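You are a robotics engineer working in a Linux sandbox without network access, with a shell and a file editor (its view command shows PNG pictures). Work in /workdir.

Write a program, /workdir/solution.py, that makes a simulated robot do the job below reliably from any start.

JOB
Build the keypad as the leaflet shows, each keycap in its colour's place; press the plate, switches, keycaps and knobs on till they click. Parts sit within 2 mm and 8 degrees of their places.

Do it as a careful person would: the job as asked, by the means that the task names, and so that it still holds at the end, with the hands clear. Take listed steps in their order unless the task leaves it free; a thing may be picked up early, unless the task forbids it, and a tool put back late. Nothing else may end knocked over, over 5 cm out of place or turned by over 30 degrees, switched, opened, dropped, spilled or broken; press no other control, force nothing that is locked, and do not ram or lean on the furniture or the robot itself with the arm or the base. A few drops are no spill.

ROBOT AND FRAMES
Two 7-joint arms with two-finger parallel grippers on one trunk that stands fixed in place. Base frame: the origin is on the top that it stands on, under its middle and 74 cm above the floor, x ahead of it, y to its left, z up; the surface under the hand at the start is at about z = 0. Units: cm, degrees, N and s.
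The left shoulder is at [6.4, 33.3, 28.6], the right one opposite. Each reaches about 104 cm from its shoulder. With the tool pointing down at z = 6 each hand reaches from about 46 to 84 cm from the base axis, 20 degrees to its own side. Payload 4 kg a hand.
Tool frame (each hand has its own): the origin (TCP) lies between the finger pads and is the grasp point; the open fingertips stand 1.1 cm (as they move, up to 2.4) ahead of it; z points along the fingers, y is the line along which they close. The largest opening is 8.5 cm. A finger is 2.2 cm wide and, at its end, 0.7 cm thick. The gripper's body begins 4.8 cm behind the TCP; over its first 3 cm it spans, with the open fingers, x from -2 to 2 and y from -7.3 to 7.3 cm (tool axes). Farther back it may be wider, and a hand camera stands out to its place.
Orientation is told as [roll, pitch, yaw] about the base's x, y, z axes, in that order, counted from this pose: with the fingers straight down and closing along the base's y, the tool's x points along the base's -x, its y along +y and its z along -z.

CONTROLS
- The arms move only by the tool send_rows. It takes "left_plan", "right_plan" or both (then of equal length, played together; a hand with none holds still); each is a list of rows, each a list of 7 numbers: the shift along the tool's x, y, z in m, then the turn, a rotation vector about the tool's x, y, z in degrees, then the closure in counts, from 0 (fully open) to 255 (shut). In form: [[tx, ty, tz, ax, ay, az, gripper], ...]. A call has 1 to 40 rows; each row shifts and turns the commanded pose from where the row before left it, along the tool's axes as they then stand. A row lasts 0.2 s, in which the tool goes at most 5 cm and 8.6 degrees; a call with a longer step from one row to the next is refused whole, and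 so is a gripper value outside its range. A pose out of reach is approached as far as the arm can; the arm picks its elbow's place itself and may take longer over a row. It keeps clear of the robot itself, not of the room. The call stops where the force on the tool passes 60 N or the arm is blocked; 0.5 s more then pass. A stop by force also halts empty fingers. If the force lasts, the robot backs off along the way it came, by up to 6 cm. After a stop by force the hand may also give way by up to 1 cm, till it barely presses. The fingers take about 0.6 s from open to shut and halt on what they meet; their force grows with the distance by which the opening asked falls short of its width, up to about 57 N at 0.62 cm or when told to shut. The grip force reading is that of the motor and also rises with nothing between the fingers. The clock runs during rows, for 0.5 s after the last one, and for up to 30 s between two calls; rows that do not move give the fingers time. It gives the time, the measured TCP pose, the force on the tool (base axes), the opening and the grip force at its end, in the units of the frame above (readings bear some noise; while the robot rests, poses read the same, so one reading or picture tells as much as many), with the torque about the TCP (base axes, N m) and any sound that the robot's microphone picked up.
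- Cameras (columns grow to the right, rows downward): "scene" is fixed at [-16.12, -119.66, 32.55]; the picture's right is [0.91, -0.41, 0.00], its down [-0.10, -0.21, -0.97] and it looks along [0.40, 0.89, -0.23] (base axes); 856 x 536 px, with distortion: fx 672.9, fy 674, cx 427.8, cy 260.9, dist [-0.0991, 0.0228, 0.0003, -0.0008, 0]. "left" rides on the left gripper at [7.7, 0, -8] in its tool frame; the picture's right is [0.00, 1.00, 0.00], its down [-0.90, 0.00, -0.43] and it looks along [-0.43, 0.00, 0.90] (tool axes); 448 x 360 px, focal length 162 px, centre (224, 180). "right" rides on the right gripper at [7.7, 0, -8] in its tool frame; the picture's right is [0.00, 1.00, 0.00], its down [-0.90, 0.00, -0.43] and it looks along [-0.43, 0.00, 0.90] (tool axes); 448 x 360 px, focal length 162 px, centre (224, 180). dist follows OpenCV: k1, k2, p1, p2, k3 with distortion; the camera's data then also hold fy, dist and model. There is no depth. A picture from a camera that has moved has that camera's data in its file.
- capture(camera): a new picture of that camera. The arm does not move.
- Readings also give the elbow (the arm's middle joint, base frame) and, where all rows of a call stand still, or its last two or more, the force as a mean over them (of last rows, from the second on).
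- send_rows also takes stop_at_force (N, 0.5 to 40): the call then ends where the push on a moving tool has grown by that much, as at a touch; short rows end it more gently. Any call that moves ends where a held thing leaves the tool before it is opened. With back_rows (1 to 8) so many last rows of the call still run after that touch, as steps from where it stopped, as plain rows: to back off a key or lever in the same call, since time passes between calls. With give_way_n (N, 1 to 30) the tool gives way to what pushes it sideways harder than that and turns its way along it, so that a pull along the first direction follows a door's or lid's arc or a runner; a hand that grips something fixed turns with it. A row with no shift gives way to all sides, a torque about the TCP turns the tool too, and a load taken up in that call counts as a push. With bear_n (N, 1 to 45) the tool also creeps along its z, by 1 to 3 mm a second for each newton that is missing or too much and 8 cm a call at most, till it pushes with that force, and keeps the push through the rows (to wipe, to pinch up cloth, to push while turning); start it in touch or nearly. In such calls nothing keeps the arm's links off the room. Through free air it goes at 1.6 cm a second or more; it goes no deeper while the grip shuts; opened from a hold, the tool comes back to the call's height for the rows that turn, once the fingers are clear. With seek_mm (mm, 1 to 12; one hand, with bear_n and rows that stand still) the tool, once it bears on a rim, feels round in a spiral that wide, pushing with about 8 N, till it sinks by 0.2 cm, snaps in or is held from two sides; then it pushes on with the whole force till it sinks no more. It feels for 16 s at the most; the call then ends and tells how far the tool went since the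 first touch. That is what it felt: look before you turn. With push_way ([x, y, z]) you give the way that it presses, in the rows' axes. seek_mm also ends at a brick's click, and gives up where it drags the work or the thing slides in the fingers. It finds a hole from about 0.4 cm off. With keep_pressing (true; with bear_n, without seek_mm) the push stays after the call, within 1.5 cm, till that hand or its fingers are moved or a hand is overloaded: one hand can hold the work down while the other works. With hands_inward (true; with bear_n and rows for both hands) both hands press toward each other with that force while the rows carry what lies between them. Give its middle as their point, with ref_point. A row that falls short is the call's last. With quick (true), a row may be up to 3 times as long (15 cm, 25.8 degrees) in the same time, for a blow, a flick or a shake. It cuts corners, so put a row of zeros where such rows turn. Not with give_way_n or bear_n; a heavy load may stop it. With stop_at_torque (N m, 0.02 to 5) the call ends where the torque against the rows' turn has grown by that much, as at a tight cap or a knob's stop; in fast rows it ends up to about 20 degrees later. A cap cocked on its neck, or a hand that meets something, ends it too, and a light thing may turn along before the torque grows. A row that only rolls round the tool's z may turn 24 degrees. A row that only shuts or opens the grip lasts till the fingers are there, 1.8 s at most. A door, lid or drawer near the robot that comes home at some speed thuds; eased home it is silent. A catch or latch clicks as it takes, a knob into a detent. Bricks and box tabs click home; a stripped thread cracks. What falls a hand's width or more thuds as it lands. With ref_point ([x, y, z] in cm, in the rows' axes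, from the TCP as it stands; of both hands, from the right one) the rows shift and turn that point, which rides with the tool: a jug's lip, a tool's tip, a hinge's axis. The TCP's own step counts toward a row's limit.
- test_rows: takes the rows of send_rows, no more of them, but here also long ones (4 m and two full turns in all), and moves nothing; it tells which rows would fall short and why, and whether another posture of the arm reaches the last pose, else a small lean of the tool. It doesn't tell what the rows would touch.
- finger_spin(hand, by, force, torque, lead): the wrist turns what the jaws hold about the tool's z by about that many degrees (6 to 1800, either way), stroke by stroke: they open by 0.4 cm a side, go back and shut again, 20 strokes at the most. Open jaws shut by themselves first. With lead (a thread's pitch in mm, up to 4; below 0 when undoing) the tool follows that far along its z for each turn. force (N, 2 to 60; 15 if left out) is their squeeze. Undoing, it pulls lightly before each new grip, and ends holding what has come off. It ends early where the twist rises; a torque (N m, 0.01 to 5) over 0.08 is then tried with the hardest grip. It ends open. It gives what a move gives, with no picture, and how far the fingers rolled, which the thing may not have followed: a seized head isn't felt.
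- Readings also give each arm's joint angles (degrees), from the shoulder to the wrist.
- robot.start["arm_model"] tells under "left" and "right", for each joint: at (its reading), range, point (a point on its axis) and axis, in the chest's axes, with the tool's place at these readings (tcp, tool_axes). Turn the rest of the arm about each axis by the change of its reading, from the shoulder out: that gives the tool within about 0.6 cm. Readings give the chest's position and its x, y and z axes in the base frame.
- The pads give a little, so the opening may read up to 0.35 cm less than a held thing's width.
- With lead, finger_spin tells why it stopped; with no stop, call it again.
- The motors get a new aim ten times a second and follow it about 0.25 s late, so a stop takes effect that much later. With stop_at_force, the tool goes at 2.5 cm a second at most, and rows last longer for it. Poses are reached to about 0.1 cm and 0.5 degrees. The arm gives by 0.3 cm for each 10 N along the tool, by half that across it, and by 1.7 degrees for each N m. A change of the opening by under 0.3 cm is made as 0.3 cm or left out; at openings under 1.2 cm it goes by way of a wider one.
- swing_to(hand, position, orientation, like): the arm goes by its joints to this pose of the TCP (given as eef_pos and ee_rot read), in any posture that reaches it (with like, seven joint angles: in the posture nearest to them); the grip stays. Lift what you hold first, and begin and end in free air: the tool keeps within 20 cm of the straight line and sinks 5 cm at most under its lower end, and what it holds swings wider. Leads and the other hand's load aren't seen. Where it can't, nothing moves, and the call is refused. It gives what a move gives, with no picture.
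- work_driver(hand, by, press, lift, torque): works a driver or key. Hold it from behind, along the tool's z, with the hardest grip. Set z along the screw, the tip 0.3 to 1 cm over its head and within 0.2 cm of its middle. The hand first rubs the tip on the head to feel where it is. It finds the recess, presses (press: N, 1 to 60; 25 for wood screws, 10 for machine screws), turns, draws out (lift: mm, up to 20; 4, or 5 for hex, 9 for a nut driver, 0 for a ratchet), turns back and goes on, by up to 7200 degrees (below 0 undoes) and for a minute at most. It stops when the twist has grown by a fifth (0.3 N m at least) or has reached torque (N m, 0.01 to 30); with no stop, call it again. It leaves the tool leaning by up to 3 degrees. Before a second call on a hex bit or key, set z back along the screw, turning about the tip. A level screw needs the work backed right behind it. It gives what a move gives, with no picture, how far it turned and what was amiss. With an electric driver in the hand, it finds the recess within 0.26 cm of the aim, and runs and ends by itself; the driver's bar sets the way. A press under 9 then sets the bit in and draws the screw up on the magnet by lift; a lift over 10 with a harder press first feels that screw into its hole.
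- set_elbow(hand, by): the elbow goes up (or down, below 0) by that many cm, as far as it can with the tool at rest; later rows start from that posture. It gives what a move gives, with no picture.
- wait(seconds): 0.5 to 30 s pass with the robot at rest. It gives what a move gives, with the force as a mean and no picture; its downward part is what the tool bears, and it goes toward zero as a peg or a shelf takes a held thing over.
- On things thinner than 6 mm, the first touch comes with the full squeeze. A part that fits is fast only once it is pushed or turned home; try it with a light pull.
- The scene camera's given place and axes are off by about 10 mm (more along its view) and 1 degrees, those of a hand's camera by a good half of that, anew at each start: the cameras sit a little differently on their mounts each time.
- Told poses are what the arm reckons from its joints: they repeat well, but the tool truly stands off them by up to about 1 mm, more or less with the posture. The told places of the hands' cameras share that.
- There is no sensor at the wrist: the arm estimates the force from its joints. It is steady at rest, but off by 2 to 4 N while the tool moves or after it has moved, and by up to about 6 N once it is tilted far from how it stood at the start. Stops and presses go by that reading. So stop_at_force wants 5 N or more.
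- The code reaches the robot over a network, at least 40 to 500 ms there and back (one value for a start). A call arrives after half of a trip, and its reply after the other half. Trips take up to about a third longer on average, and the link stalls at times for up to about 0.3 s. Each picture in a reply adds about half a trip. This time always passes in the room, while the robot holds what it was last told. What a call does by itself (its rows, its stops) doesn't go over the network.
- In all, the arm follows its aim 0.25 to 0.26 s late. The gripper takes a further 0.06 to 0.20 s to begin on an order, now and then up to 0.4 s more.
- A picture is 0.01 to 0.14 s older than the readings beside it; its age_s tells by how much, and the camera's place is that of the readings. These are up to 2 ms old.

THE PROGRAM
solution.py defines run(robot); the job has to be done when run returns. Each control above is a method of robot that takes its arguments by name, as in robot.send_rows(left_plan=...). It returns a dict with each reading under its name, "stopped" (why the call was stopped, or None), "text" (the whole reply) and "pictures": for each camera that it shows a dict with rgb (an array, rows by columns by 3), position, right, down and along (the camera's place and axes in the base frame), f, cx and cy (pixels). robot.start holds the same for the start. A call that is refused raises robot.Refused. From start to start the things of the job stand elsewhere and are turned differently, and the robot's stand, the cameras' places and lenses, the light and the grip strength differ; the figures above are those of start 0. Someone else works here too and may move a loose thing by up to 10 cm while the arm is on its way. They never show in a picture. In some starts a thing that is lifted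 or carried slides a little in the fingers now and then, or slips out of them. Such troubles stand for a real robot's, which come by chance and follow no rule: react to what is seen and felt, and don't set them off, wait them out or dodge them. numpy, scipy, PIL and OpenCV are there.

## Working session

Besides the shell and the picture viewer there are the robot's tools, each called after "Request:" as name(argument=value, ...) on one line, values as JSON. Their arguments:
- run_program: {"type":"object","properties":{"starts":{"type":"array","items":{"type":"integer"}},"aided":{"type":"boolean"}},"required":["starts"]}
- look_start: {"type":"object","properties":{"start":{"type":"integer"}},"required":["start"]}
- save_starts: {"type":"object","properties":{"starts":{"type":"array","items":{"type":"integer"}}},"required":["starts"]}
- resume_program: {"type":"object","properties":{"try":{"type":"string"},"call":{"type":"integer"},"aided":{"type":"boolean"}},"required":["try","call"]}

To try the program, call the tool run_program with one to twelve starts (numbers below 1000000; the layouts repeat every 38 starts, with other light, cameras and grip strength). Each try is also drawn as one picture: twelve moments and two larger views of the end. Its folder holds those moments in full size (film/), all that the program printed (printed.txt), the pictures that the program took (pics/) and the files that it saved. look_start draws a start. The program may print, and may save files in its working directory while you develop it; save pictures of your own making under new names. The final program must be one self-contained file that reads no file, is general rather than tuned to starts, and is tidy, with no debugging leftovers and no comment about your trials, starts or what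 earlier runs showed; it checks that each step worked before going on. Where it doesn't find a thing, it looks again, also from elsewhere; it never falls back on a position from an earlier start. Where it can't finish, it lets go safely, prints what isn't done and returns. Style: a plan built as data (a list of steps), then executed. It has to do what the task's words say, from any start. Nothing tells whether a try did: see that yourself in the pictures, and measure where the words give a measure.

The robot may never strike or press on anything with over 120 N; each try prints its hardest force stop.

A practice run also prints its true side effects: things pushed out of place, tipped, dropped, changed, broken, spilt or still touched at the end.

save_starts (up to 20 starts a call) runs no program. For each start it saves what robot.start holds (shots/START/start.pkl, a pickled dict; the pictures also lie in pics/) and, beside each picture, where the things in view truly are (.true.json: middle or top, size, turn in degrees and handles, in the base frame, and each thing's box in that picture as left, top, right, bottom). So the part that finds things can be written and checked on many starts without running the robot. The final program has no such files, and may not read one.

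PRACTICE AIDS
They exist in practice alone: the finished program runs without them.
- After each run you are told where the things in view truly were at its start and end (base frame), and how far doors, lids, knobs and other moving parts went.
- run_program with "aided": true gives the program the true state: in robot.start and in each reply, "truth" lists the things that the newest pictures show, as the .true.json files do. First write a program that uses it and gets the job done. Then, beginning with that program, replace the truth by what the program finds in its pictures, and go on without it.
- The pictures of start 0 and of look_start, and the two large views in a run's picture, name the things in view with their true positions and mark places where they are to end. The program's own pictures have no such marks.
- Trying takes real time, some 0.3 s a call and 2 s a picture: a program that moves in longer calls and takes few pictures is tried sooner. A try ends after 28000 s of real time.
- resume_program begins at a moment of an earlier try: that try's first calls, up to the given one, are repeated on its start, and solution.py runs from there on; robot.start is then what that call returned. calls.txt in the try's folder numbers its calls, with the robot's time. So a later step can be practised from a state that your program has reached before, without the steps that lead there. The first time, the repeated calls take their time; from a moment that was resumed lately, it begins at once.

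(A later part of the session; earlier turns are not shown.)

```bash
cd /workdir && wc -l src/*.py && cat mk.sh
```

```text
    18 src/00_head.py
   141 src/10_geom.py
   370 src/20_arm.py
   296 src/30_edges.py
   258 src/40_parts.py
   347 src/50_bench.py
   268 src/60_grasps.py
   448 src/70_job.py
    25 src/x1.py
    15 src/x2.py
    32 src/x3.py
    35 src/x4.py
    12 src/x5.py
    57 src/x_base.py
    54 src/x_env.py
    26 src/y1.py
    41 src/y_lab.py
    86 src/z_debug.py
  2529 total
#!/bin/bash
# ./mk.sh = final program; ./mk.sh d = with the development log
cd /workdir; cat src/[0-9][0-9]_*.py > solution.py
[ "$1" = d ] && cat src/z_debug.py >> solution.py
python3 -m py_compile solution.py
```

```bash
cd /workdir && cat src/00_head.py src/10_geom.py src/20_arm.py
```

```text
"""Builds the keypad of the leaflet with two arms and their hand cameras.

Lengths are in cm, angles in degrees, poses are 4 x 4 matrices in the base frame.
"""
import functools
import itertools
from dataclasses import dataclass, field

import cv2
import numpy as np
from scipy import ndimage
from scipy.spatial.transform import Rotation


class Trouble(Exception):
    """A step can't be done the way it was begun."""


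# ---------------------------------------------------------------- geometry

X, Y, Z = np.eye(3)
DOWN = np.diag([-1.0, 1.0, -1.0])       # the tool's axes with the fingers straight down


def unit(v):
    v = np.asarray(v, float)
    return v / np.linalg.norm(v, axis=-1, keepdims=True)


def spin(vector):
    """The rotation matrix of a rotation vector in radians."""
    return cv2.Rodrigues(np.asarray(vector, float).reshape(3, 1))[0]


def turn(axis, degrees):
    return spin(unit(axis) * np.radians(degrees))


def rotvec(R):
    return Rotation.from_matrix(R).as_rotvec()


def degrees_of(cosine):
    return np.degrees(np.arccos(np.clip(cosine, -1, 1)))


def angle(a, b):
    return degrees_of(unit(a) @ unit(b))


def pose(position=(0, 0, 0), R=np.eye(3)):
    T = np.eye(4)
    T[:3, :3], T[:3, 3] = R, position
    return T


def inverse(T):
    return pose(-T[:3, :3].T @ T[:3, 3], T[:3, :3].T)


def apply(T, points):
    return np.asarray(points, float) @ T[:3, :3].T + T[:3, 3]


def shifted(T, by):
    return pose(T[:3, 3] + by, T[:3, :3])


def nudged(T, step):
    """T shifted by step[:3] and turned about its origin by step[3:] (radians), in the outer frame."""
    return pose(T[:3, 3] + step[:3], spin(step[3:]) @ T[:3, :3])


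def difference(A, B):
    """The step that nudges B into A."""
    return np.r_[A[:3, 3] - B[:3, 3], rotvec(A[:3, :3] @ B[:3, :3].T)]


def apart(A, B):
    """Distance and angle between two poses."""
    step = difference(A, B)
    return np.linalg.norm(step[:3]), np.degrees(np.linalg.norm(step[3:]))


def heading(v):
    return np.degrees(np.arctan2(v[1], v[0]))


def corners(low, high):
    return np.array(list(itertools.product(*zip(low, high))), float)


class Box:
    """An obstacle between two corners that are given in a frame; a radius rounds its upright edges."""

    def __init__(self, frame, low, high, radius=0.0):
        self.pose, self.half = frame @ pose(np.add(low, high) / 2), np.abs(np.subtract(high, low)) / 2
        self.radius, self.corners = radius, apply(frame, corners(low, high))

    def distance(self, points):
        d = np.abs((points - self.pose[:3, 3]) @ self.pose[:3, :3]) - self.half
        a, b, up = d[:, 0] + self.radius, d[:, 1] + self.radius, d[:, 2]
        side = np.hypot(np.maximum(a, 0), np.maximum(b, 0)) + np.minimum(np.maximum(a, b), 0) - self.radius
        return np.hypot(np.maximum(side, 0), np.maximum(up, 0)) + np.minimum(np.maximum(side, up), 0)

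    def entry(self, eye, rays):
        """How far along each ray from eye the box begins; infinite where the ray misses it."""
        eye, rays = (eye - self.pose[:3, 3]) @ self.pose[:3, :3], rays @ self.pose[:3, :3] + 1e-9
        ends = np.stack([(-self.half - eye) / rays, (self.half - eye) / rays])
        enter, leave = ends.min(0).max(-1), ends.max(0).min(-1)
        return np.where((enter < leave) & (leave > 0), enter, np.inf)


def rod(a, b, radius):
    along = unit(b - a)
    side = unit(np.cross(along, X if abs(along[0]) < 0.9 else Y))
    frame = pose(a, np.c_[side, np.cross(along, side), along])
    return Box(frame, (-radius, -radius, -radius / 2), (radius, radius, np.linalg.norm(b - a) + radius / 2), radius)


def skin(low, high, spacing):
    """Points on the faces of a box."""
    ticks = [np.linspace(a, b, int(np.ceil((b - a) / spacing)) + 1) for a, b in zip(low, high)]
    points = np.stack(np.meshgrid(*ticks), -1).reshape(-1, 3)
    return points[(np.isclose(points, low) | np.isclose(points, high)).any(1)]


class Room:
    """A set of obstacles."""

    def __init__(self, things):
        self.things = list(things)
        self.low = np.array([thing.corners.min(0) for thing in self.things]).reshape(-1, 3)
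        self.high = np.array([thing.corners.max(0) for thing in self.things]).reshape(-1, 3)

    def distance(self, points, far=2.0):
        """How far each point lies from the nearest obstacle, up to far."""
        flat = points.reshape(-1, 3)
        gaps = np.full(len(flat), far)
        if len(flat):
            near = (flat.min(0) - self.high < far).all(1) & (self.low - flat.max(0) < far).all(1)
            for i in np.flatnonzero(near):
                gaps = np.minimum(gaps, self.things[i].distance(flat))
        return gaps.reshape(points.shape[:-1])

    def gap(self, points, far=2.0):
        return self.distance(points, far).min(initial=far)

    def hides(self, eye, points, slack):
        """Which points lie more than slack behind an obstacle, as seen from eye."""
        hidden = np.zeros(len(points), bool)
        if len(points):
            ends = np.vstack([points, eye])
            rays, lengths = unit(points - eye), np.linalg.norm(points - eye, axis=1)
            for i in np.flatnonzero((ends.min(0) < self.high).all(1) & (self.low < ends.max(0)).all(1)):
                hidden |= self.things[i].entry(eye, rays) < lengths - slack
        return hidden


# ---------------------------------------------------------------- the arms

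def tip_reach(opening):
    """How far the fingertips stand ahead of the TCP: the fingers swing on 5.7 cm links."""
    return 2.45 - 5.715 + np.sqrt(5.715 ** 2 - (opening / 2 - 0.485) ** 2)


def mirrored(points):
    return np.vstack([points, points * (1, -1, 1)])


@functools.lru_cache(None)
def finger_points(opening):
    """Points on both finger pads, in the tool frame."""
    tip, inner = tip_reach(opening), opening / 2
    return mirrored(skin((-1.1, inner, tip - 3.2), (1.1, inner + 0.75, tip), 0.4))


@functools.lru_cache(None)
def palm_points(opening):
    """Points on the gripper behind the pads, its fittings and the hand's camera, in the tool frame."""
    tip, inner = tip_reach(opening), opening / 2
    pivot, joint = np.array([0, 3.06, -8.3]), np.array([0, inner + 2.52, tip - 5.1])
    knuckle = pivot + 3.18 * turn(X, -56.2) @ unit(joint - pivot)
    bars = [np.linspace(a, b, 7)[:, None] + skin((-1.4, -0.45, -0.45), (1.4, 0.45, 0.45), 1.4)
            for a, b in ((pivot, knuckle), (knuckle, joint), (joint, np.array([0, inner + 0.7, tip - 3.3])))]
    links = np.vstack([*np.vstack(bars), skin((-2.0, inner, -8.0), (2.0, inner + 1.4, tip - 3.8), 1.0)])
    return np.vstack([mirrored(links), skin((-3.8, -4.2, -14.2), (3.8, 4.2, -8.0), 2.1),
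                      skin((-5.5, -2.0, -11.0), (-3.8, 2.0, -8.0), 1.4),
                      skin((3.8, -5.0, -17.0), (7.6, 5.0, -14.2), 1.7),
                      skin((6.6, -1.4, -10.6), (9.8, 1.4, -7.3), 1.1)])


def facing(yaw, lean=0.0, side=0.0):
    """The tool's axes with its camera toward the heading yaw, and the wrist leaning away from the camera."""
    return turn(Z, yaw + 180) @ turn(Y, lean) @ turn(X, side) @ DOWN


NOTHING = np.empty((0, 3))
EYE = np.array([7.7, 0.0, -8.0])        # the hand's camera in the tool frame
SIGHTS = np.array([turn(Y, -ahead) @ turn(X, aside) @ Z for ahead, aside in (    # clear of the open fingers
    (48, 0), (28, 0), (10, 0), (-8, 0), (-6, 32), (-6, -32), (16, 30), (16, -30))])
STANCES = np.array([facing(yaw, lean, side) for yaw in range(0, 360, 15)
                    for lean in (-25, -12, 0, 12, 25) for side in (-15, 0, 15)])


class Chain:
    """The kinematics of one arm; joint angles are in radians."""

    MARGIN = np.radians([8, 8, 8, 2.0, 20, 8, 10])
    SPAN = (25.3, 72.6)         # how near to and how far from the shoulder the wrist works

    def __init__(self, model, chest):
        self.at = np.radians(model["at"])
        self.low, self.high = np.radians(model["range"]).T
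        self.points = np.array(model["point"]) + chest
        self.axes = unit(model["axis"])
        self.tool = pose(np.array(model["tcp"]) + chest,
                         Rotation.from_matrix(np.array(model["tool_axes"]).T).as_matrix())
        self.shoulder = np.r_[self.points[0, :2], self.points[1, 2]]
        self.upper = np.linalg.norm(self.points[3] - self.points[1])
        self.fore = np.linalg.norm(self.points[5] - self.points[3])
        self.hand = np.linalg.norm(self.tool[:3, 3] - self.points[5])
        _, _, axes = self.forward(np.zeros(7))
        self.sense = np.sign(axes.sum(1))       # each joint's way round, with the arm upright

    def forward(self, q):
        """The tool's pose, and a point and the direction of each joint's axis."""
        R, t = np.eye(3), np.zeros(3)
        points, axes = np.empty((7, 3)), np.empty((7, 3))
        for i, (point, axis) in enumerate(zip(self.points, self.axes)):
            points[i], axes[i] = R @ point + t, R @ axis
            R = R @ spin(axis * (q[i] - self.at[i]))
            t = points[i] - R @ point
        return pose(t, R) @ self.tool, points, axes

    def step(self, q, T, free=np.ones(7)):
        """The smallest change of the free joints toward a pose, and the error before it."""
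        now, points, axes = self.forward(q)
        J = np.vstack([np.cross(axes, now[:3, 3] - points).T / 100, axes.T]) * free
        error = difference(T, now) * (0.01, 0.01, 0.01, 1, 1, 1)
        return q + J.T @ np.linalg.solve(J @ J.T + 1e-6 * np.eye(6), error), np.linalg.norm(error)

    def comfortable(self, q):
        """Clear of the joints' ends, and of a straight elbow or wrist."""
        inside = np.all(q > self.low + self.MARGIN) and np.all(q < self.high - self.MARGIN)
        return inside and q[3] > np.radians(16) and q[5] > np.radians(11)

    def solve(self, T):
        """A comfortable posture for a pose, or None. Near the end of the hand's roll the elbow swings aside to help."""
        q = self.posture(T, 0)
        if q is not None and abs(q[6]) > self.high[6] - self.MARGIN[6]:
            q = min((self.posture(T, swivel) for swivel in (16, -16)), key=lambda q: np.inf if q is None else abs(q[6]))
        return q if q is not None and self.comfortable(q) else None

    def posture(self, T, swivel):
        """The elbow-up posture for a pose, with the upper arm rolled by swivel, or None."""
        reach = T[:3, 3] - self.hand * T[:3, 2] - self.shoulder
        span = np.linalg.norm(reach)
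        bend = (span ** 2 - self.upper ** 2 - self.fore ** 2) / (2 * self.upper * self.fore)
        if not np.cos(self.high[3]) < bend < 0.98:
            return None
        bend, roll = np.arccos(bend), np.radians(swivel)
        out, side = self.fore * np.sin(bend) * np.array([np.cos(roll), np.sin(roll)])
        level = np.linalg.norm(reach[:2])
        if abs(side) >= level:
            return None
        pan = np.arctan2(reach[1], reach[0]) - np.arcsin(side / level)
        lift = (np.arctan2(np.sqrt(level ** 2 - side ** 2), reach[2])
                - np.arctan2(out, self.upper + self.fore * np.cos(bend)))
        W = (spin(Z * pan) @ spin(Y * lift) @ spin(Z * roll) @ spin(Y * bend)).T @ T[:3, :3] @ turn(Z, 180)
        q = self.sense * [pan, lift, roll, bend, np.arctan2(W[1, 2], W[0, 2]),
                          np.arccos(np.clip(W[2, 2], -1, 1)), np.arctan2(W[2, 1], -W[2, 0])]
        for _ in range(8):
            q, error = self.step(q, T, np.array([1, 1, 0, 1, 1, 1, 1]))
            if error < 2e-4:
                return q
        return None

    def span(self, T):
        return np.linalg.norm(T[:3, 3] - self.hand * T[:3, 2] - self.shoulder)

    def within(self, T):
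        """T, drawn in or out where it would take the wrist out of its reach."""
        reach = T[:3, 3] - self.hand * T[:3, 2] - self.shoulder
        level = np.sqrt(max(np.clip(np.linalg.norm(reach), *self.SPAN) ** 2 - reach[2] ** 2, 1.0))
        return shifted(T, unit(reach * (1, 1, 0)) * (level - np.linalg.norm(reach[:2])))

    def raised(self, T, height):
        return T if T[2, 3] >= height else self.within(shifted(T, Z * (height - T[2, 3])))

    def follow(self, q, poses):
        """The postures in which the arm runs through poses, or None where it can't."""
        postures = []
        for T in poses:
            for _ in range(3):
                q, error = self.step(q, T)
            if error > 1e-3 or np.any(q < self.low + 0.01) or np.any(q > self.high - 0.01):
                return None
            postures.append(q)
        return postures

    def links(self, q):
        """The shoulder, elbow, wrist and flange."""
        _, points, _ = self.forward(q)
        return self.shoulder, points[3], points[5], points[6]


def between(A, B, step, degrees=7.5):
    """Poses on the straight way from A (left out) to B."""
    distance, turned = apart(A, B)
    count = max(1, int(np.ceil(max(distance / step, turned / degrees))))
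    return [nudged(A, difference(B, A) * (i + 1) / count) for i in range(count)]


class Hand:
    """One arm with its gripper and camera."""

    LINK = 5.0          # the radius of the arm's links
    WIDE = 8.5          # the largest opening

    def __init__(self, robot, name, park):
        self.robot, self.name, self.park = robot, name, park
        self.chain = Chain(robot.start["arm_model"][name], np.array(robot.start["chest position"]))
        self.clicks = 0                 # how many parts it has heard snapping home
        self.read(robot.start)
        self.aim = self.pose            # the commanded pose
        self.counts = 0
        self.load = NOTHING             # points on what it holds, in the tool frame
        self.mount = np.eye(4)          # the camera's true pose in the frame of its told one
        self.calibrated = False
        self.chance = np.random.default_rng(0)

    def read(self, reply):
        def get(key):
            return np.array(reply[f"{self.name}_{key}"], float)
        self.pose = pose(get("eef_pos"), Rotation.from_euler("xyz", get("ee_rot"), True).as_matrix() @ DOWN)
        self.q = np.radians(get("joint angles"))
        self.force, self.opening = get("wrist_force"), float(get("width"))
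        self.listen(reply)

    def listen(self, reply):
        self.clicks += any(line.startswith("heard") and ("snap" in line or "click" in line)
                           for line in reply["text"].splitlines())

    def picture(self):
        reply = self.robot.capture(camera=self.name)
        self.listen(reply)
        return reply["pictures"][self.name]

    def body(self, parked=False):
        """The arm as obstacles for the other one."""
        T, q = (self.park, self.chain.solve(self.park)) if parked else (self.pose, self.q)
        joints = self.chain.links(q)
        return [rod(a, b, self.LINK) for a, b in zip(joints, joints[1:])] + [Box(T, (-5.5, -7.3, -17), (10, 7.3, 2.5))]

    def bulk_gap(self, T, q, room, opening):
        """The least gap between the room and the arm without its finger pads."""
        shoulder, elbow, wrist, flange = self.chain.links(q)
        arm = np.vstack([np.linspace(shoulder, elbow, 9)[4:], np.linspace(elbow, wrist, 10),
                         np.linspace(wrist, flange, 7)])
        return min(room.gap(apply(T, palm_points(round(opening, 1)))), room.gap(arm, self.LINK + 2) - self.LINK)

    def gap(self, T, q, room, opening=None):
        """The least gap between the room and the arm with its load."""
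        opening = self.opening if opening is None else opening
        tips = np.vstack([finger_points(round(opening, 1)), self.load])
        return min(room.gap(apply(T, tips)), self.bulk_gap(T, q, room, opening))

    def miss(self, T):
        """How far the fingertips or the load stand from where T would have them."""
        points = np.vstack([Z * tip_reach(self.opening), self.load])
        return np.linalg.norm(apply(self.pose, points) - apply(T, points), axis=1).max()

    def send(self, poses, **options):
        """Runs one row for each pose; tells why it stopped, if it did."""
        for first in range(0, len(poses), 40):
            rows = []
            for T in poses[first:first + 40]:
                move = inverse(self.aim) @ T
                rows.append([*map(float, np.r_[move[:3, 3] / 100, np.degrees(rotvec(move[:3, :3]))]), self.counts])
                self.aim = T
            reply = self.robot.send_rows(**{f"{self.name}_plan": rows}, **options)
            self.read(reply)
            if reply["stopped"]:
                self.aim = self.pose
                return reply["stopped"]
        return None

    def run(self, poses):
        """Runs through free air. The arm lands a little at random, so its aim is learnt over several landings."""
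        stopped = self.send(poses + poses[-1:])
        if stopped:
            raise Trouble(stopped)
        distance, turned = apart(self.pose, self.aim)
        share = 1.0 if distance > 0.2 or turned > 0.8 else 0.5
        self.aim = nudged(self.aim, share * difference(self.pose, self.aim))

    def line(self, T, step=2.0):
        self.run(between(self.aim, T, step))

    def reach(self, T, tolerance, step=1.0):
        """Goes straight to T, and lands again until it stands within the tolerance."""
        self.line(T, step)
        for _ in range(4):
            if self.miss(T) < tolerance:
                break
            self.run([shifted(T, 0.3 * Z), T])
        if self.miss(T) > tolerance + 0.2:
            raise Trouble(f"the {self.name} hand falls short of its aim")

    def feel(self, T, force, step):
        """Goes straight toward T until it touches something. Tells whether it did."""
        return self.send(between(self.aim, T, step) + [T], stop_at_force=force) is not None

    def bear(self, force, **options):
        """Pushes straight down with a force."""
        return self.send([self.aim] * 6, bear_n=force, push_way=(-self.aim[2, :3]).tolist(), **options)

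    def ease(self):
        """Ends a push: it has taken the commanded pose deeper than the tool."""
        for _ in range(3):
            if self.force[2] < 5:
                break
            self.bear(1.5)
        self.aim = self.pose

    def grip(self, opening):
        counts = int(np.clip(round(255 * (1 - opening / self.WIDE)), 0, 255))
        if counts != self.counts:
            self.counts = counts
            self.send([self.aim])

    def route(self, goal, room, q_goal=None, margin=0.5):
        """A dense way to goal that is clear of the room, as legs: straight, or up, across by the joints and down."""
        q_goal = self.chain.solve(goal) if q_goal is None else q_goal
        if q_goal is None:
            return None
        need = min(margin, self.gap(self.aim, self.q, room) - 0.1, self.gap(goal, q_goal, room) - 0.1)

        def clear(way, postures, need):
            return all(self.gap(way[i], postures[i], room) >= need for i in self.chance.permutation(len(way)))

        def across(*stations, need):
            legs = [np.linspace(a, b, int(np.abs(b - a).max() / np.radians(2.5)) + 2)[1:]
                    for a, b in zip(stations, stations[1:])]
            ways = [[self.chain.forward(q)[0] for q in leg] for leg in legs]
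            return ways if clear(sum(ways, []), np.vstack(legs), need) else None

        if np.abs(q_goal - self.q).max() < np.radians(50):
            way = between(self.aim, goal, 1.0, 4.0)
            postures = self.chain.follow(self.q, way)
            if postures is not None and clear(way, postures, need):
                return [way]
        ends = []
        for height in (7.5, 9.0, 12.0, 16.0, 21.0, 27.0):
            tops = [self.chain.raised(T, height) for T in (self.aim, goal)]
            rise, descent = between(self.aim, tops[0], 1.5), between(goal, tops[1], 1.5)
            up, down = self.chain.follow(self.q, rise), self.chain.follow(q_goal, descent)
            if up is not None and down is not None and clear(rise + descent, up + down, need):
                wanted = min(margin + 0.7, self.gap(tops[0], up[-1], room) - 0.1, self.gap(tops[1], down[-1], room) - 0.1)
                ends.append((rise, up[-1], wanted, down[-1], descent[::-1] + [goal]))
                ways = across(up[-1], down[-1], need=wanted)
                if ways:
                    return [rise, *ways, ends[-1][4]]
        for scatter, (rise, up, wanted, down, descent) in zip(np.linspace(5, 35, 150), itertools.cycle(ends)):
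            via = up + (down - up) * self.chance.uniform() + self.chance.normal(0, np.radians(scatter), 7)
            via[2] = 0
            ways = self.chain.comfortable(via) and across(up, via, down, need=wanted)
            if ways:
                return [rise, *ways, descent]
        return None

    def follow(self, legs):
        """Runs along legs in long rows. The elbow drifts sideways on the way, and is raised again at times."""
        rows, last, turned = [], self.aim, 0.0
        for leg in legs:
            for T, ahead in zip(leg, leg[1:] + [None]):
                if ahead is not None and np.all(np.less(apart(last, ahead), (3.5, 7.5))):
                    continue
                if max(apart(last, T)) > 0.02:
                    turned += apart(last, T)[1]
                    rows += between(last, T, 3.5) + [T] * (ahead is None)
                    last = T
                if turned > 100:
                    self.run(rows)
                    self.raise_elbow()
                    rows, last, turned = [], self.aim, 0.0
        if rows:
            self.run(rows[:-1] or rows)
        self.raise_elbow()

    def raise_elbow(self):
        q = self.chain.solve(self.pose)
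        if abs(self.q[2] - (0 if q is None else q[2])) > np.radians(22):
            rise = 20 if q is None else self.chain.links(q)[1][2] - self.chain.links(self.q)[1][2]
            if rise > 0.5:
                self.read(self.robot.set_elbow(hand=self.name, by=float(min(rise, 20))))

    def travel(self, goal, room, q_goal=None):
        legs = self.route(goal, room, q_goal)
        if legs is None:
            raise Trouble(f"the {self.name} hand finds no free way")
        self.follow(legs)

    def viewpoints(self, target, distance, cost, room, blinds):
        """Rated poses clear of the room from which the camera sees target past the blinds, the best first.

        cost(ways, stances) rates the unit vectors from target to the camera, and the tool's axes.
        """
        stances = np.repeat(STANCES, len(SIGHTS), 0)
        ways = -np.einsum("nij,nj->ni", stances, np.tile(SIGHTS, (len(STANCES), 1)))
        turned = degrees_of((np.einsum("nij,ij->n", stances, self.aim[:3, :3]) - 1) / 2)
        ranges = np.array([1.0, 1.12, 1.25, 1.45, 1.7])[:, None]
        rating = cost(ways, stances) + 0.2 * turned + 0.35 * degrees_of(-stances[:, 2, 2]) + 40 * ranges
        eyes = target + distance * ranges[..., None] * ways
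        spans = np.linalg.norm(eyes - stances @ (EYE + self.chain.hand * Z) - self.chain.shoulder, axis=-1)
        rating[(spans < self.chain.SPAN[0]) | (spans > self.chain.SPAN[1])] = np.inf
        order = np.argsort(rating, None)[:np.isfinite(rating).sum()]
        for first in range(0, min(len(order), 6000), 300):
            k, i = np.unravel_index(order[first:first + 300], rating.shape)
            places = eyes[k, i] - stances[i] @ EYE
            axis = places[:, None] - np.array([-1, 6, 12, 22, 31])[:, None] * stances[i, None, :, 2]
            free = (room.distance(axis, 6) > (1.5, 3.5, 4.5, 5.5, 5.5)).all(1)
            sight = target + np.linspace(0.15, 1, 12)[:, None] * (eyes[k, i] - target)[:, None]
            for n in np.flatnonzero(free & (blinds.distance(sight) > 0.6).all(1)):
                T = pose(places[n], stances[i[n]])
                q = self.chain.solve(T)
                if q is not None and min(self.gap(T, q, room, opening) for opening in (self.WIDE, 2.0)) > 0.6:
                    yield rating[k[n], i[n]], T
```

```bash
cd /workdir && cat src/30_edges.py
```

```text
# ---------------------------------------------------------------- pictures, and the long flat parts in them

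def spread(shift, degrees):
    """The covariance of a pose step."""
    return np.diag(np.r_[np.broadcast_to(shift, 3), np.radians(np.broadcast_to(degrees, 3))] ** 2)


def lever(arm):
    """Maps a pose step about one point to the same step about the point at arm from it."""
    M = np.eye(6)
    M[:3, 3:] = np.cross(np.eye(3), arm).T
    return M


def sample(image, pixels):
    grid = np.asarray(pixels, np.float32)
    flat = grid.reshape(-1, 2)
    width = 512
    padded = np.zeros((-(-len(flat) // width) * width, 2), np.float32)
    padded[:len(flat)] = flat
    values = cv2.remap(image, padded.reshape(-1, width, 2), None, cv2.INTER_LINEAR)
    return values.reshape(len(padded), -1)[:len(flat)].reshape(grid.shape[:-1] + image.shape[2:])


def blurred(image, sigma):
    return cv2.GaussianBlur(image, (0, 0), sigma).reshape(image.shape)


def ramp(values, none, full):
    return np.clip((values - none) / (full - none), 0, 1)


# Hues as directions from grey, in the plane of log(red / green) and log(blue / green); wood lies a short way
# out between orange and yellow.
HUES = {"red": -3, "orange": -52, "yellow": -83, "green": -141, "blue": 131, "purple": 61}
WOOD = np.float32([0.13, -0.2])
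TINTS = ["wood", "white", "black", *HUES]


def tints(rgb, free):
    """How much each pixel looks like each of TINTS, and how light it is, judged against the wood round it."""
    def chroma(logs):
        return logs[..., (0, 2)] - logs[..., 1:2]

    logs = np.log(blurred(rgb, 0.6) + 0.03)
    tone = chroma(logs)
    warm = (free > 0) & (np.abs(tone - (0.15, -0.3)) < (0.2, 0.22)).all(2) & (logs.mean(2) > -1.7)
    usual = np.median(tone[warm], 0) if warm.any() else WOOD
    wood = np.float32((free > 0) & (np.linalg.norm(tone - usual, axis=2) < 0.11) & (logs.mean(2) > -1.9))
    sums = cv2.resize(np.dstack([logs * wood[..., None], wood]), None, fx=0.25, fy=0.25, interpolation=cv2.INTER_AREA)
    sums = cv2.resize(blurred(sums, 3) + 0.02 * blurred(sums, 12) + 1e-4 * sums.mean((0, 1)), wood.shape[::-1])
    logs = logs - sums[..., :3] / (sums[..., 3:] + 1e-12)
    tone, light = chroma(logs) + WOOD, logs.mean(2)
    strength, hue = np.linalg.norm(tone, axis=2), np.degrees(np.arctan2(tone[..., 1], tone[..., 0]))
    foreign = np.linalg.norm(tone - WOOD, axis=2)
    colours = [ramp(np.abs((hue - middle + 180) % 360 - 180), wide + 4, wide - 4) * ramp(strength, 0.14, 0.3)
               * ramp(foreign, 0.16, 0.34) for middle, wide in zip(HUES.values(), (27, 17, 17, 38, 36, 32))]
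    colourful = np.max(colours, 0)
    black = ramp(light, -0.45, -0.95) * (1 - colourful * ramp(strength, 0.4, 0.6))
    white = ramp(logs[..., 2] - logs[..., 0], 0.1, 0.22) * (1 - colourful) * (1 - black)
    return np.dstack([ramp(foreign, 0.22, 0.1) * (1 - black) * (1 - white), white, black,
                      *(colour * (1 - black) for colour in colours)]).astype(np.float32), light


class Shot:
    """A picture of a hand camera."""

    def __init__(self, hand):
        picture = hand.picture()
        self.hand, self.opening = hand, hand.opening
        self.rgb = np.asarray(picture["rgb"], np.float32) / 255
        self.f, self.centre = picture["f"], np.array([picture["cx"], picture["cy"]]) - 0.5
        axes = Rotation.from_matrix(np.c_[picture["right"], picture["down"], picture["along"]]).as_matrix()
        self.told = pose(picture["position"], axes)
        self.tool = hand.pose
        self.free = self.unhidden()
        self.tints, self.light = tints(self.rgb, self.free)

    @property
    def camera(self):
        return self.told @ self.hand.mount

    def project(self, points):
        local = apply(inverse(self.camera), points)
        return self.f * local[..., :2] / np.maximum(local[..., 2:], 0.5) + self.centre

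    def rays(self, pixels):
        local = (np.asarray(pixels, float) - self.centre) / self.f
        return unit(np.concatenate([local, np.ones_like(local[..., :1])], -1) @ self.camera[:3, :3].T)

    def flow(self, points, pivot):
        """How the pixels of points move with a pose step about pivot (n x 2 x 6)."""
        camera = self.camera
        local = apply(inverse(camera), points)
        slope = np.zeros((len(points), 2, 3))
        slope[:, 0, 0] = slope[:, 1, 1] = 1
        slope[:, :, 2] = -local[:, :2] / local[:, 2:]
        shift = (slope * (self.f / local[:, 2, None, None])) @ camera[:3, :3].T
        return np.concatenate([shift, np.cross((points - pivot)[:, None], shift)], 2)

    def unhidden(self):
        """1 where the picture shows the room, 0 at its rim and where it may show the gripper."""
        free = np.zeros(self.rgb.shape[:2], np.uint8)
        free[2:-2, 2:-2] = 1
        tip, inner = tip_reach(self.opening), self.opening / 2
        pieces = [skin((-1.1, inner, tip - 4), (1.1, inner + 0.75, tip), 9),
                  skin((-1.4, inner, tip - 5), (1.4, inner + 1.9, tip - 3.4), 9),
                  skin((-2, inner, -5.5), (2, inner + 5, tip - 4.6), 9), skin((-2, 0, -6), (2, 7.3, -4.8), 9)]
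        for piece in pieces:
            for side in (1, -1):
                pixels = self.project(apply(self.tool, piece * (1, side, 1)))
                cv2.fillConvexPoly(free, cv2.convexHull(np.round(pixels).astype(np.int32)), 0)
        slack = 2 if self.hand.calibrated else 9
        return cv2.erode(free, np.ones((2 * slack + 1,) * 2, np.uint8), borderValue=1).astype(np.float32)

    def sees(self, points):
        ahead = apply(inverse(self.camera), points)[..., 2] > 1
        return ahead & (sample(self.free, self.project(points)) > 0.99)

    def doubt(self, pivot):
        """The covariance, about pivot, that the error of the told pose adds to what this picture tells."""
        arm = lever(pivot - self.camera[:3, 3])
        return arm @ (spread(0.03, 0.06) if self.hand.calibrated else spread(0.6, 0.7)) @ arm.T


@dataclass
class Rim:
    """Points on an outline of a flat part. Walls go down from top to foot; normals point out of the stuff."""
    points: np.ndarray
    normals: np.ndarray
    top: float
    foot: float
    contrast: tuple             # the mix of red, green and blue that grows along the normals
    wall: str                   # where the wall shows, the edge to use: "top", "foot" or "none"


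def oblong(centre, half, corner, spacing, hole=False):
    """Points and normals on the straight sides of a rectangle."""
    points, normals = [], []
    for axis, sign in itertools.product((0, 1), (1, -1)):
        length = half[1 - axis] - corner
        normal, along = np.eye(2)[axis] * sign, np.eye(2)[1 - axis]
        gap = spacing if length > 3 else min(spacing, 0.2)
        for t in np.linspace(-length, length, int(2 * length / gap) + 2):
            points.append(centre + normal * half[axis] + along * t)
            normals.append(-normal if hole else normal)
    return np.array(points), np.array(normals)


def round_hole(centre, radius):
    ring = np.array([(np.cos(a), np.sin(a)) for a in np.radians(np.arange(15, 360, 30))])
    return centre + radius * ring, -ring


def joined(outlines):
    return [np.vstack(part) for part in zip(*outlines)]


# The frame of each long part lies in the middle of its underside, with y along its length.
KEYS = np.arange(2.5, -3, -1) * 2.1         # along the row, from the leaflet's left to its right
SHAFTS = (8.2, -8.2)
PINS = (10.0, -10.0)
CASE_HEIGHT, BOARD_HEIGHT, PLATE_HEIGHT = 1.2, 0.16, 0.52
DARKER, BRIGHTER = (-0.33, -0.34, -0.33), (0.33, 0.34, 0.33)

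RIMS = {
    "circuit board": [
        Rim(*oblong((0, 0), (2.2, 10.7), 0.45, 0.35), BOARD_HEIGHT, 0, (1, -0.7, 0), "foot"),
        Rim(*joined(round_hole((0, y), 0.245) for y in KEYS), BOARD_HEIGHT, 0, DARKER, "top")],
    "plate": [
        Rim(*oblong((0, 0), (2.3, 10.8), 0.55, 0.35), PLATE_HEIGHT, 0, (0.5, 0, -1), "none"),
        Rim(*joined(oblong((0, y), (0.71, 0.71), 0.2, 0.25, True) for y in KEYS), PLATE_HEIGHT, 0, DARKER, "none"),
        Rim(*joined(oblong((0, y), (0.68, 0.68), 0.2, 0.25, True) for y in SHAFTS), PLATE_HEIGHT, 0, DARKER, "none")],
    "case": [
        Rim(*oblong((0, 0), (2.3, 10.8), 0.55, 0.35), CASE_HEIGHT, 0.2, (1, 0, -0.3), "foot"),
        Rim(*oblong((0, 0), (1.5, 8.5), 0.3, 0.35, True), CASE_HEIGHT, 0.3, DARKER, "top")],
}


def rim_edges(shot, T, rims, reach, blind):
    """Looks for the rims within reach (px) of where T puts them.

    Gives their points, their normals in the picture, how far off each edge lies, and how clear it is.
    """
    steps = np.arange(-reach - 1, reach + 1.01, 0.5)
    eye = apply(inverse(T), shot.camera[:3, 3])
    found = []
    for rim in rims:
        wall = np.einsum("ij,ij->i", eye[:2] - rim.points, rim.normals) / max(eye[2] - rim.top, 0.1)
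        local = np.c_[rim.points, np.where((wall > 0) & (rim.wall == "foot"), rim.foot, rim.top)]
        points, out = apply(T, local), np.c_[rim.normals, np.zeros(len(local))] @ T[:3, :3].T
        pixels = shot.project(points)
        along = unit(shot.project(points + 0.01 * np.cross(T[:3, 2], out)) - pixels + 1e-9)
        normal = shot.project(points + 0.01 * out) - pixels + 1e-9
        normal = unit(normal - along * np.einsum("ij,ij->i", normal, along)[:, None])
        use = shot.sees(points) & ((wall < 0.03) | (rim.wall != "none")) & ~blind(points)
        lines = pixels[use, None] + steps[:, None] * normal[use, None]
        if not use.any():
            continue
        channel = shot.rgb @ np.float32(rim.contrast)
        profile = sum(sample(channel, lines + k * along[use, None]) for k in (-0.6, 0, 0.6)) / 3
        slope = profile[:, 2:] - profile[:, :-2]
        best = 1 + np.argmax((slope * np.exp(-0.5 * (steps[1:-1] / reach) ** 2))[:, 1:-1], 1)
        left, peak, right = (slope[np.arange(len(best)), best + k] for k in (-1, 0, 1))
        offset = steps[1 + best] + 0.25 * np.clip((right - left) / np.maximum(2 * peak - left - right, 1e-6), -2, 2)
        found.append((points[use], normal[use], offset, np.clip((peak - 0.012) / 0.05, 0, 1)))
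    return [np.concatenate(part) for part in zip(*found)]


@dataclass
class Sighting:
    """What one picture tells of a part: its pose, the information on it, and the share that matched."""
    shot: Shot
    pose: np.ndarray
    information: np.ndarray
    match: float

    def weight(self):
        """The information, less what the error of the told camera pose takes away."""
        H = self.information
        return H @ np.linalg.inv(np.eye(6) + self.shot.doubt(self.pose[:3, 3]) @ H)


def sight_rims(shot, name, guess, doubt, blind=lambda points: np.zeros(len(points), bool)):
    """Fits a long part to one picture, from a guess with that covariance."""
    prior = np.linalg.inv(doubt + shot.doubt(guess[:3, 3]))
    depth = np.linalg.norm(guess[:3, 3] - shot.camera[:3, 3])
    reach = max(2.5, 2.0 * np.sqrt(np.linalg.inv(prior)[0, 0]) * shot.f / depth)
    T, H, pull, match = guess, np.zeros((6, 6)), np.zeros(6), 0.0
    for reach in np.maximum(2.0, reach * 0.65 ** np.arange(8)):
        edges = rim_edges(shot, T, RIMS[name], round(2 * reach) / 2, blind)
        if not edges or len(edges[0]) < 20:
            return Sighting(shot, guess, np.zeros((6, 6)), 0.0)
        points, normal, offset, clear = edges
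        J = np.einsum("ni,nij->nj", normal, shot.flow(points, T[:3, 3]))
        step = np.zeros(6)
        for width in np.linspace(reach, reach / 3, 5):
            weight = clear / (1 + ((offset - J @ step) / width) ** 2) ** 2 / (0.2 * reach) ** 2
            H = J.T @ (J * weight[:, None])
            step = np.linalg.solve(H + prior, J.T @ (weight * offset) + prior @ difference(guess, T))
        pull = J.T @ (weight * (offset - J @ step))
        match = np.mean((np.abs(offset - J @ step) < 0.7) & (clear > 0.2))
        T = nudged(T, step)
    return Sighting(shot, nudged(T, np.linalg.solve(H + prior / 100, pull)), H, match)


def find_rims(shot, name, guess, doubt):
    """As sight_rims; from a rough guess it tries several places along the part, since its holes repeat."""
    rough = (doubt + shot.doubt(guess[:3, 3]))[1, 1] > 0.3 ** 2
    return max((sight_rims(shot, name, guess @ pose(Y * along), doubt) for along in (
        (0, -0.6, 0.6, -1.2, 1.2) if rough else (0,))), key=lambda sighting: sighting.match)


def fuse(sightings, guess, doubt):
    """The pose that agrees best with sightings and with a guess of that covariance."""
    H, pull = np.linalg.inv(doubt), np.zeros(6)
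    for s in sightings:
        H, pull = H + s.weight(), pull + s.weight() @ difference(s.pose, guess)
    return nudged(guess, np.linalg.solve(H, pull))


def calibrate(hand, shots, poses, doubts):
    """Finds how a camera sits on its hand, and with it the poses of the long parts, from several sides."""
    names = list(poses)
    guesses, poses = dict(poses), dict(poses)
    for _ in range(3):
        H = np.zeros((6 + 6 * len(names),) * 2)
        pull = np.zeros(len(H))
        H[:6, :6] = np.linalg.inv(spread((0.6, 0.6, 1.2), 0.8))
        pull[:6] = H[:6, :6] @ difference(np.eye(4), hand.mount)
        sightings = [(k, find_rims(shot, name, poses[name], spread(0.1, 0.3) if hand.calibrated else doubts[name]))
                     for shot in shots for k, name in enumerate(names)]
        sightings = [(k, s) for k, s in sightings if s.match > 0.55]
        hand.calibrated = True
        for k, name in enumerate(names):
            own = slice(6 + 6 * k, 12 + 6 * k)
            H[own, own] = np.linalg.inv(doubts[name])
            pull[own] = H[own, own] @ difference(guesses[name], poses[name])
        rows = []
        for k, s in sightings:
            J = np.zeros((6, len(H)))
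            J[:, 6 + 6 * k:12 + 6 * k] = np.eye(6)
            J[:, :6] = -lever(s.pose[:3, 3] - s.shot.camera[:3, 3]) @ np.kron(np.eye(2), s.shot.told[:3, :3])
            rows.append((J, s.weight(), difference(s.pose, poses[names[k]])))
        trust = np.ones(len(rows))
        for _ in range(6):
            step = np.linalg.solve(H + sum(t * J.T @ W @ J for t, (J, W, _) in zip(trust, rows)),
                                   pull + sum(t * J.T @ W @ r for t, (J, W, r) in zip(trust, rows)))
            misfit = np.array([(r - J @ step) @ W @ (r - J @ step) for J, W, r in rows])
            trust = 1 / (1 + misfit / 20)
        hand.mount = nudged(hand.mount, step[:6])
        for k, name in enumerate(names):
            poses[name] = nudged(poses[name], step[6 + 6 * k:12 + 6 * k])
    return poses, [s for (_, s), t in zip(sightings, trust) if t > 0.3]
```

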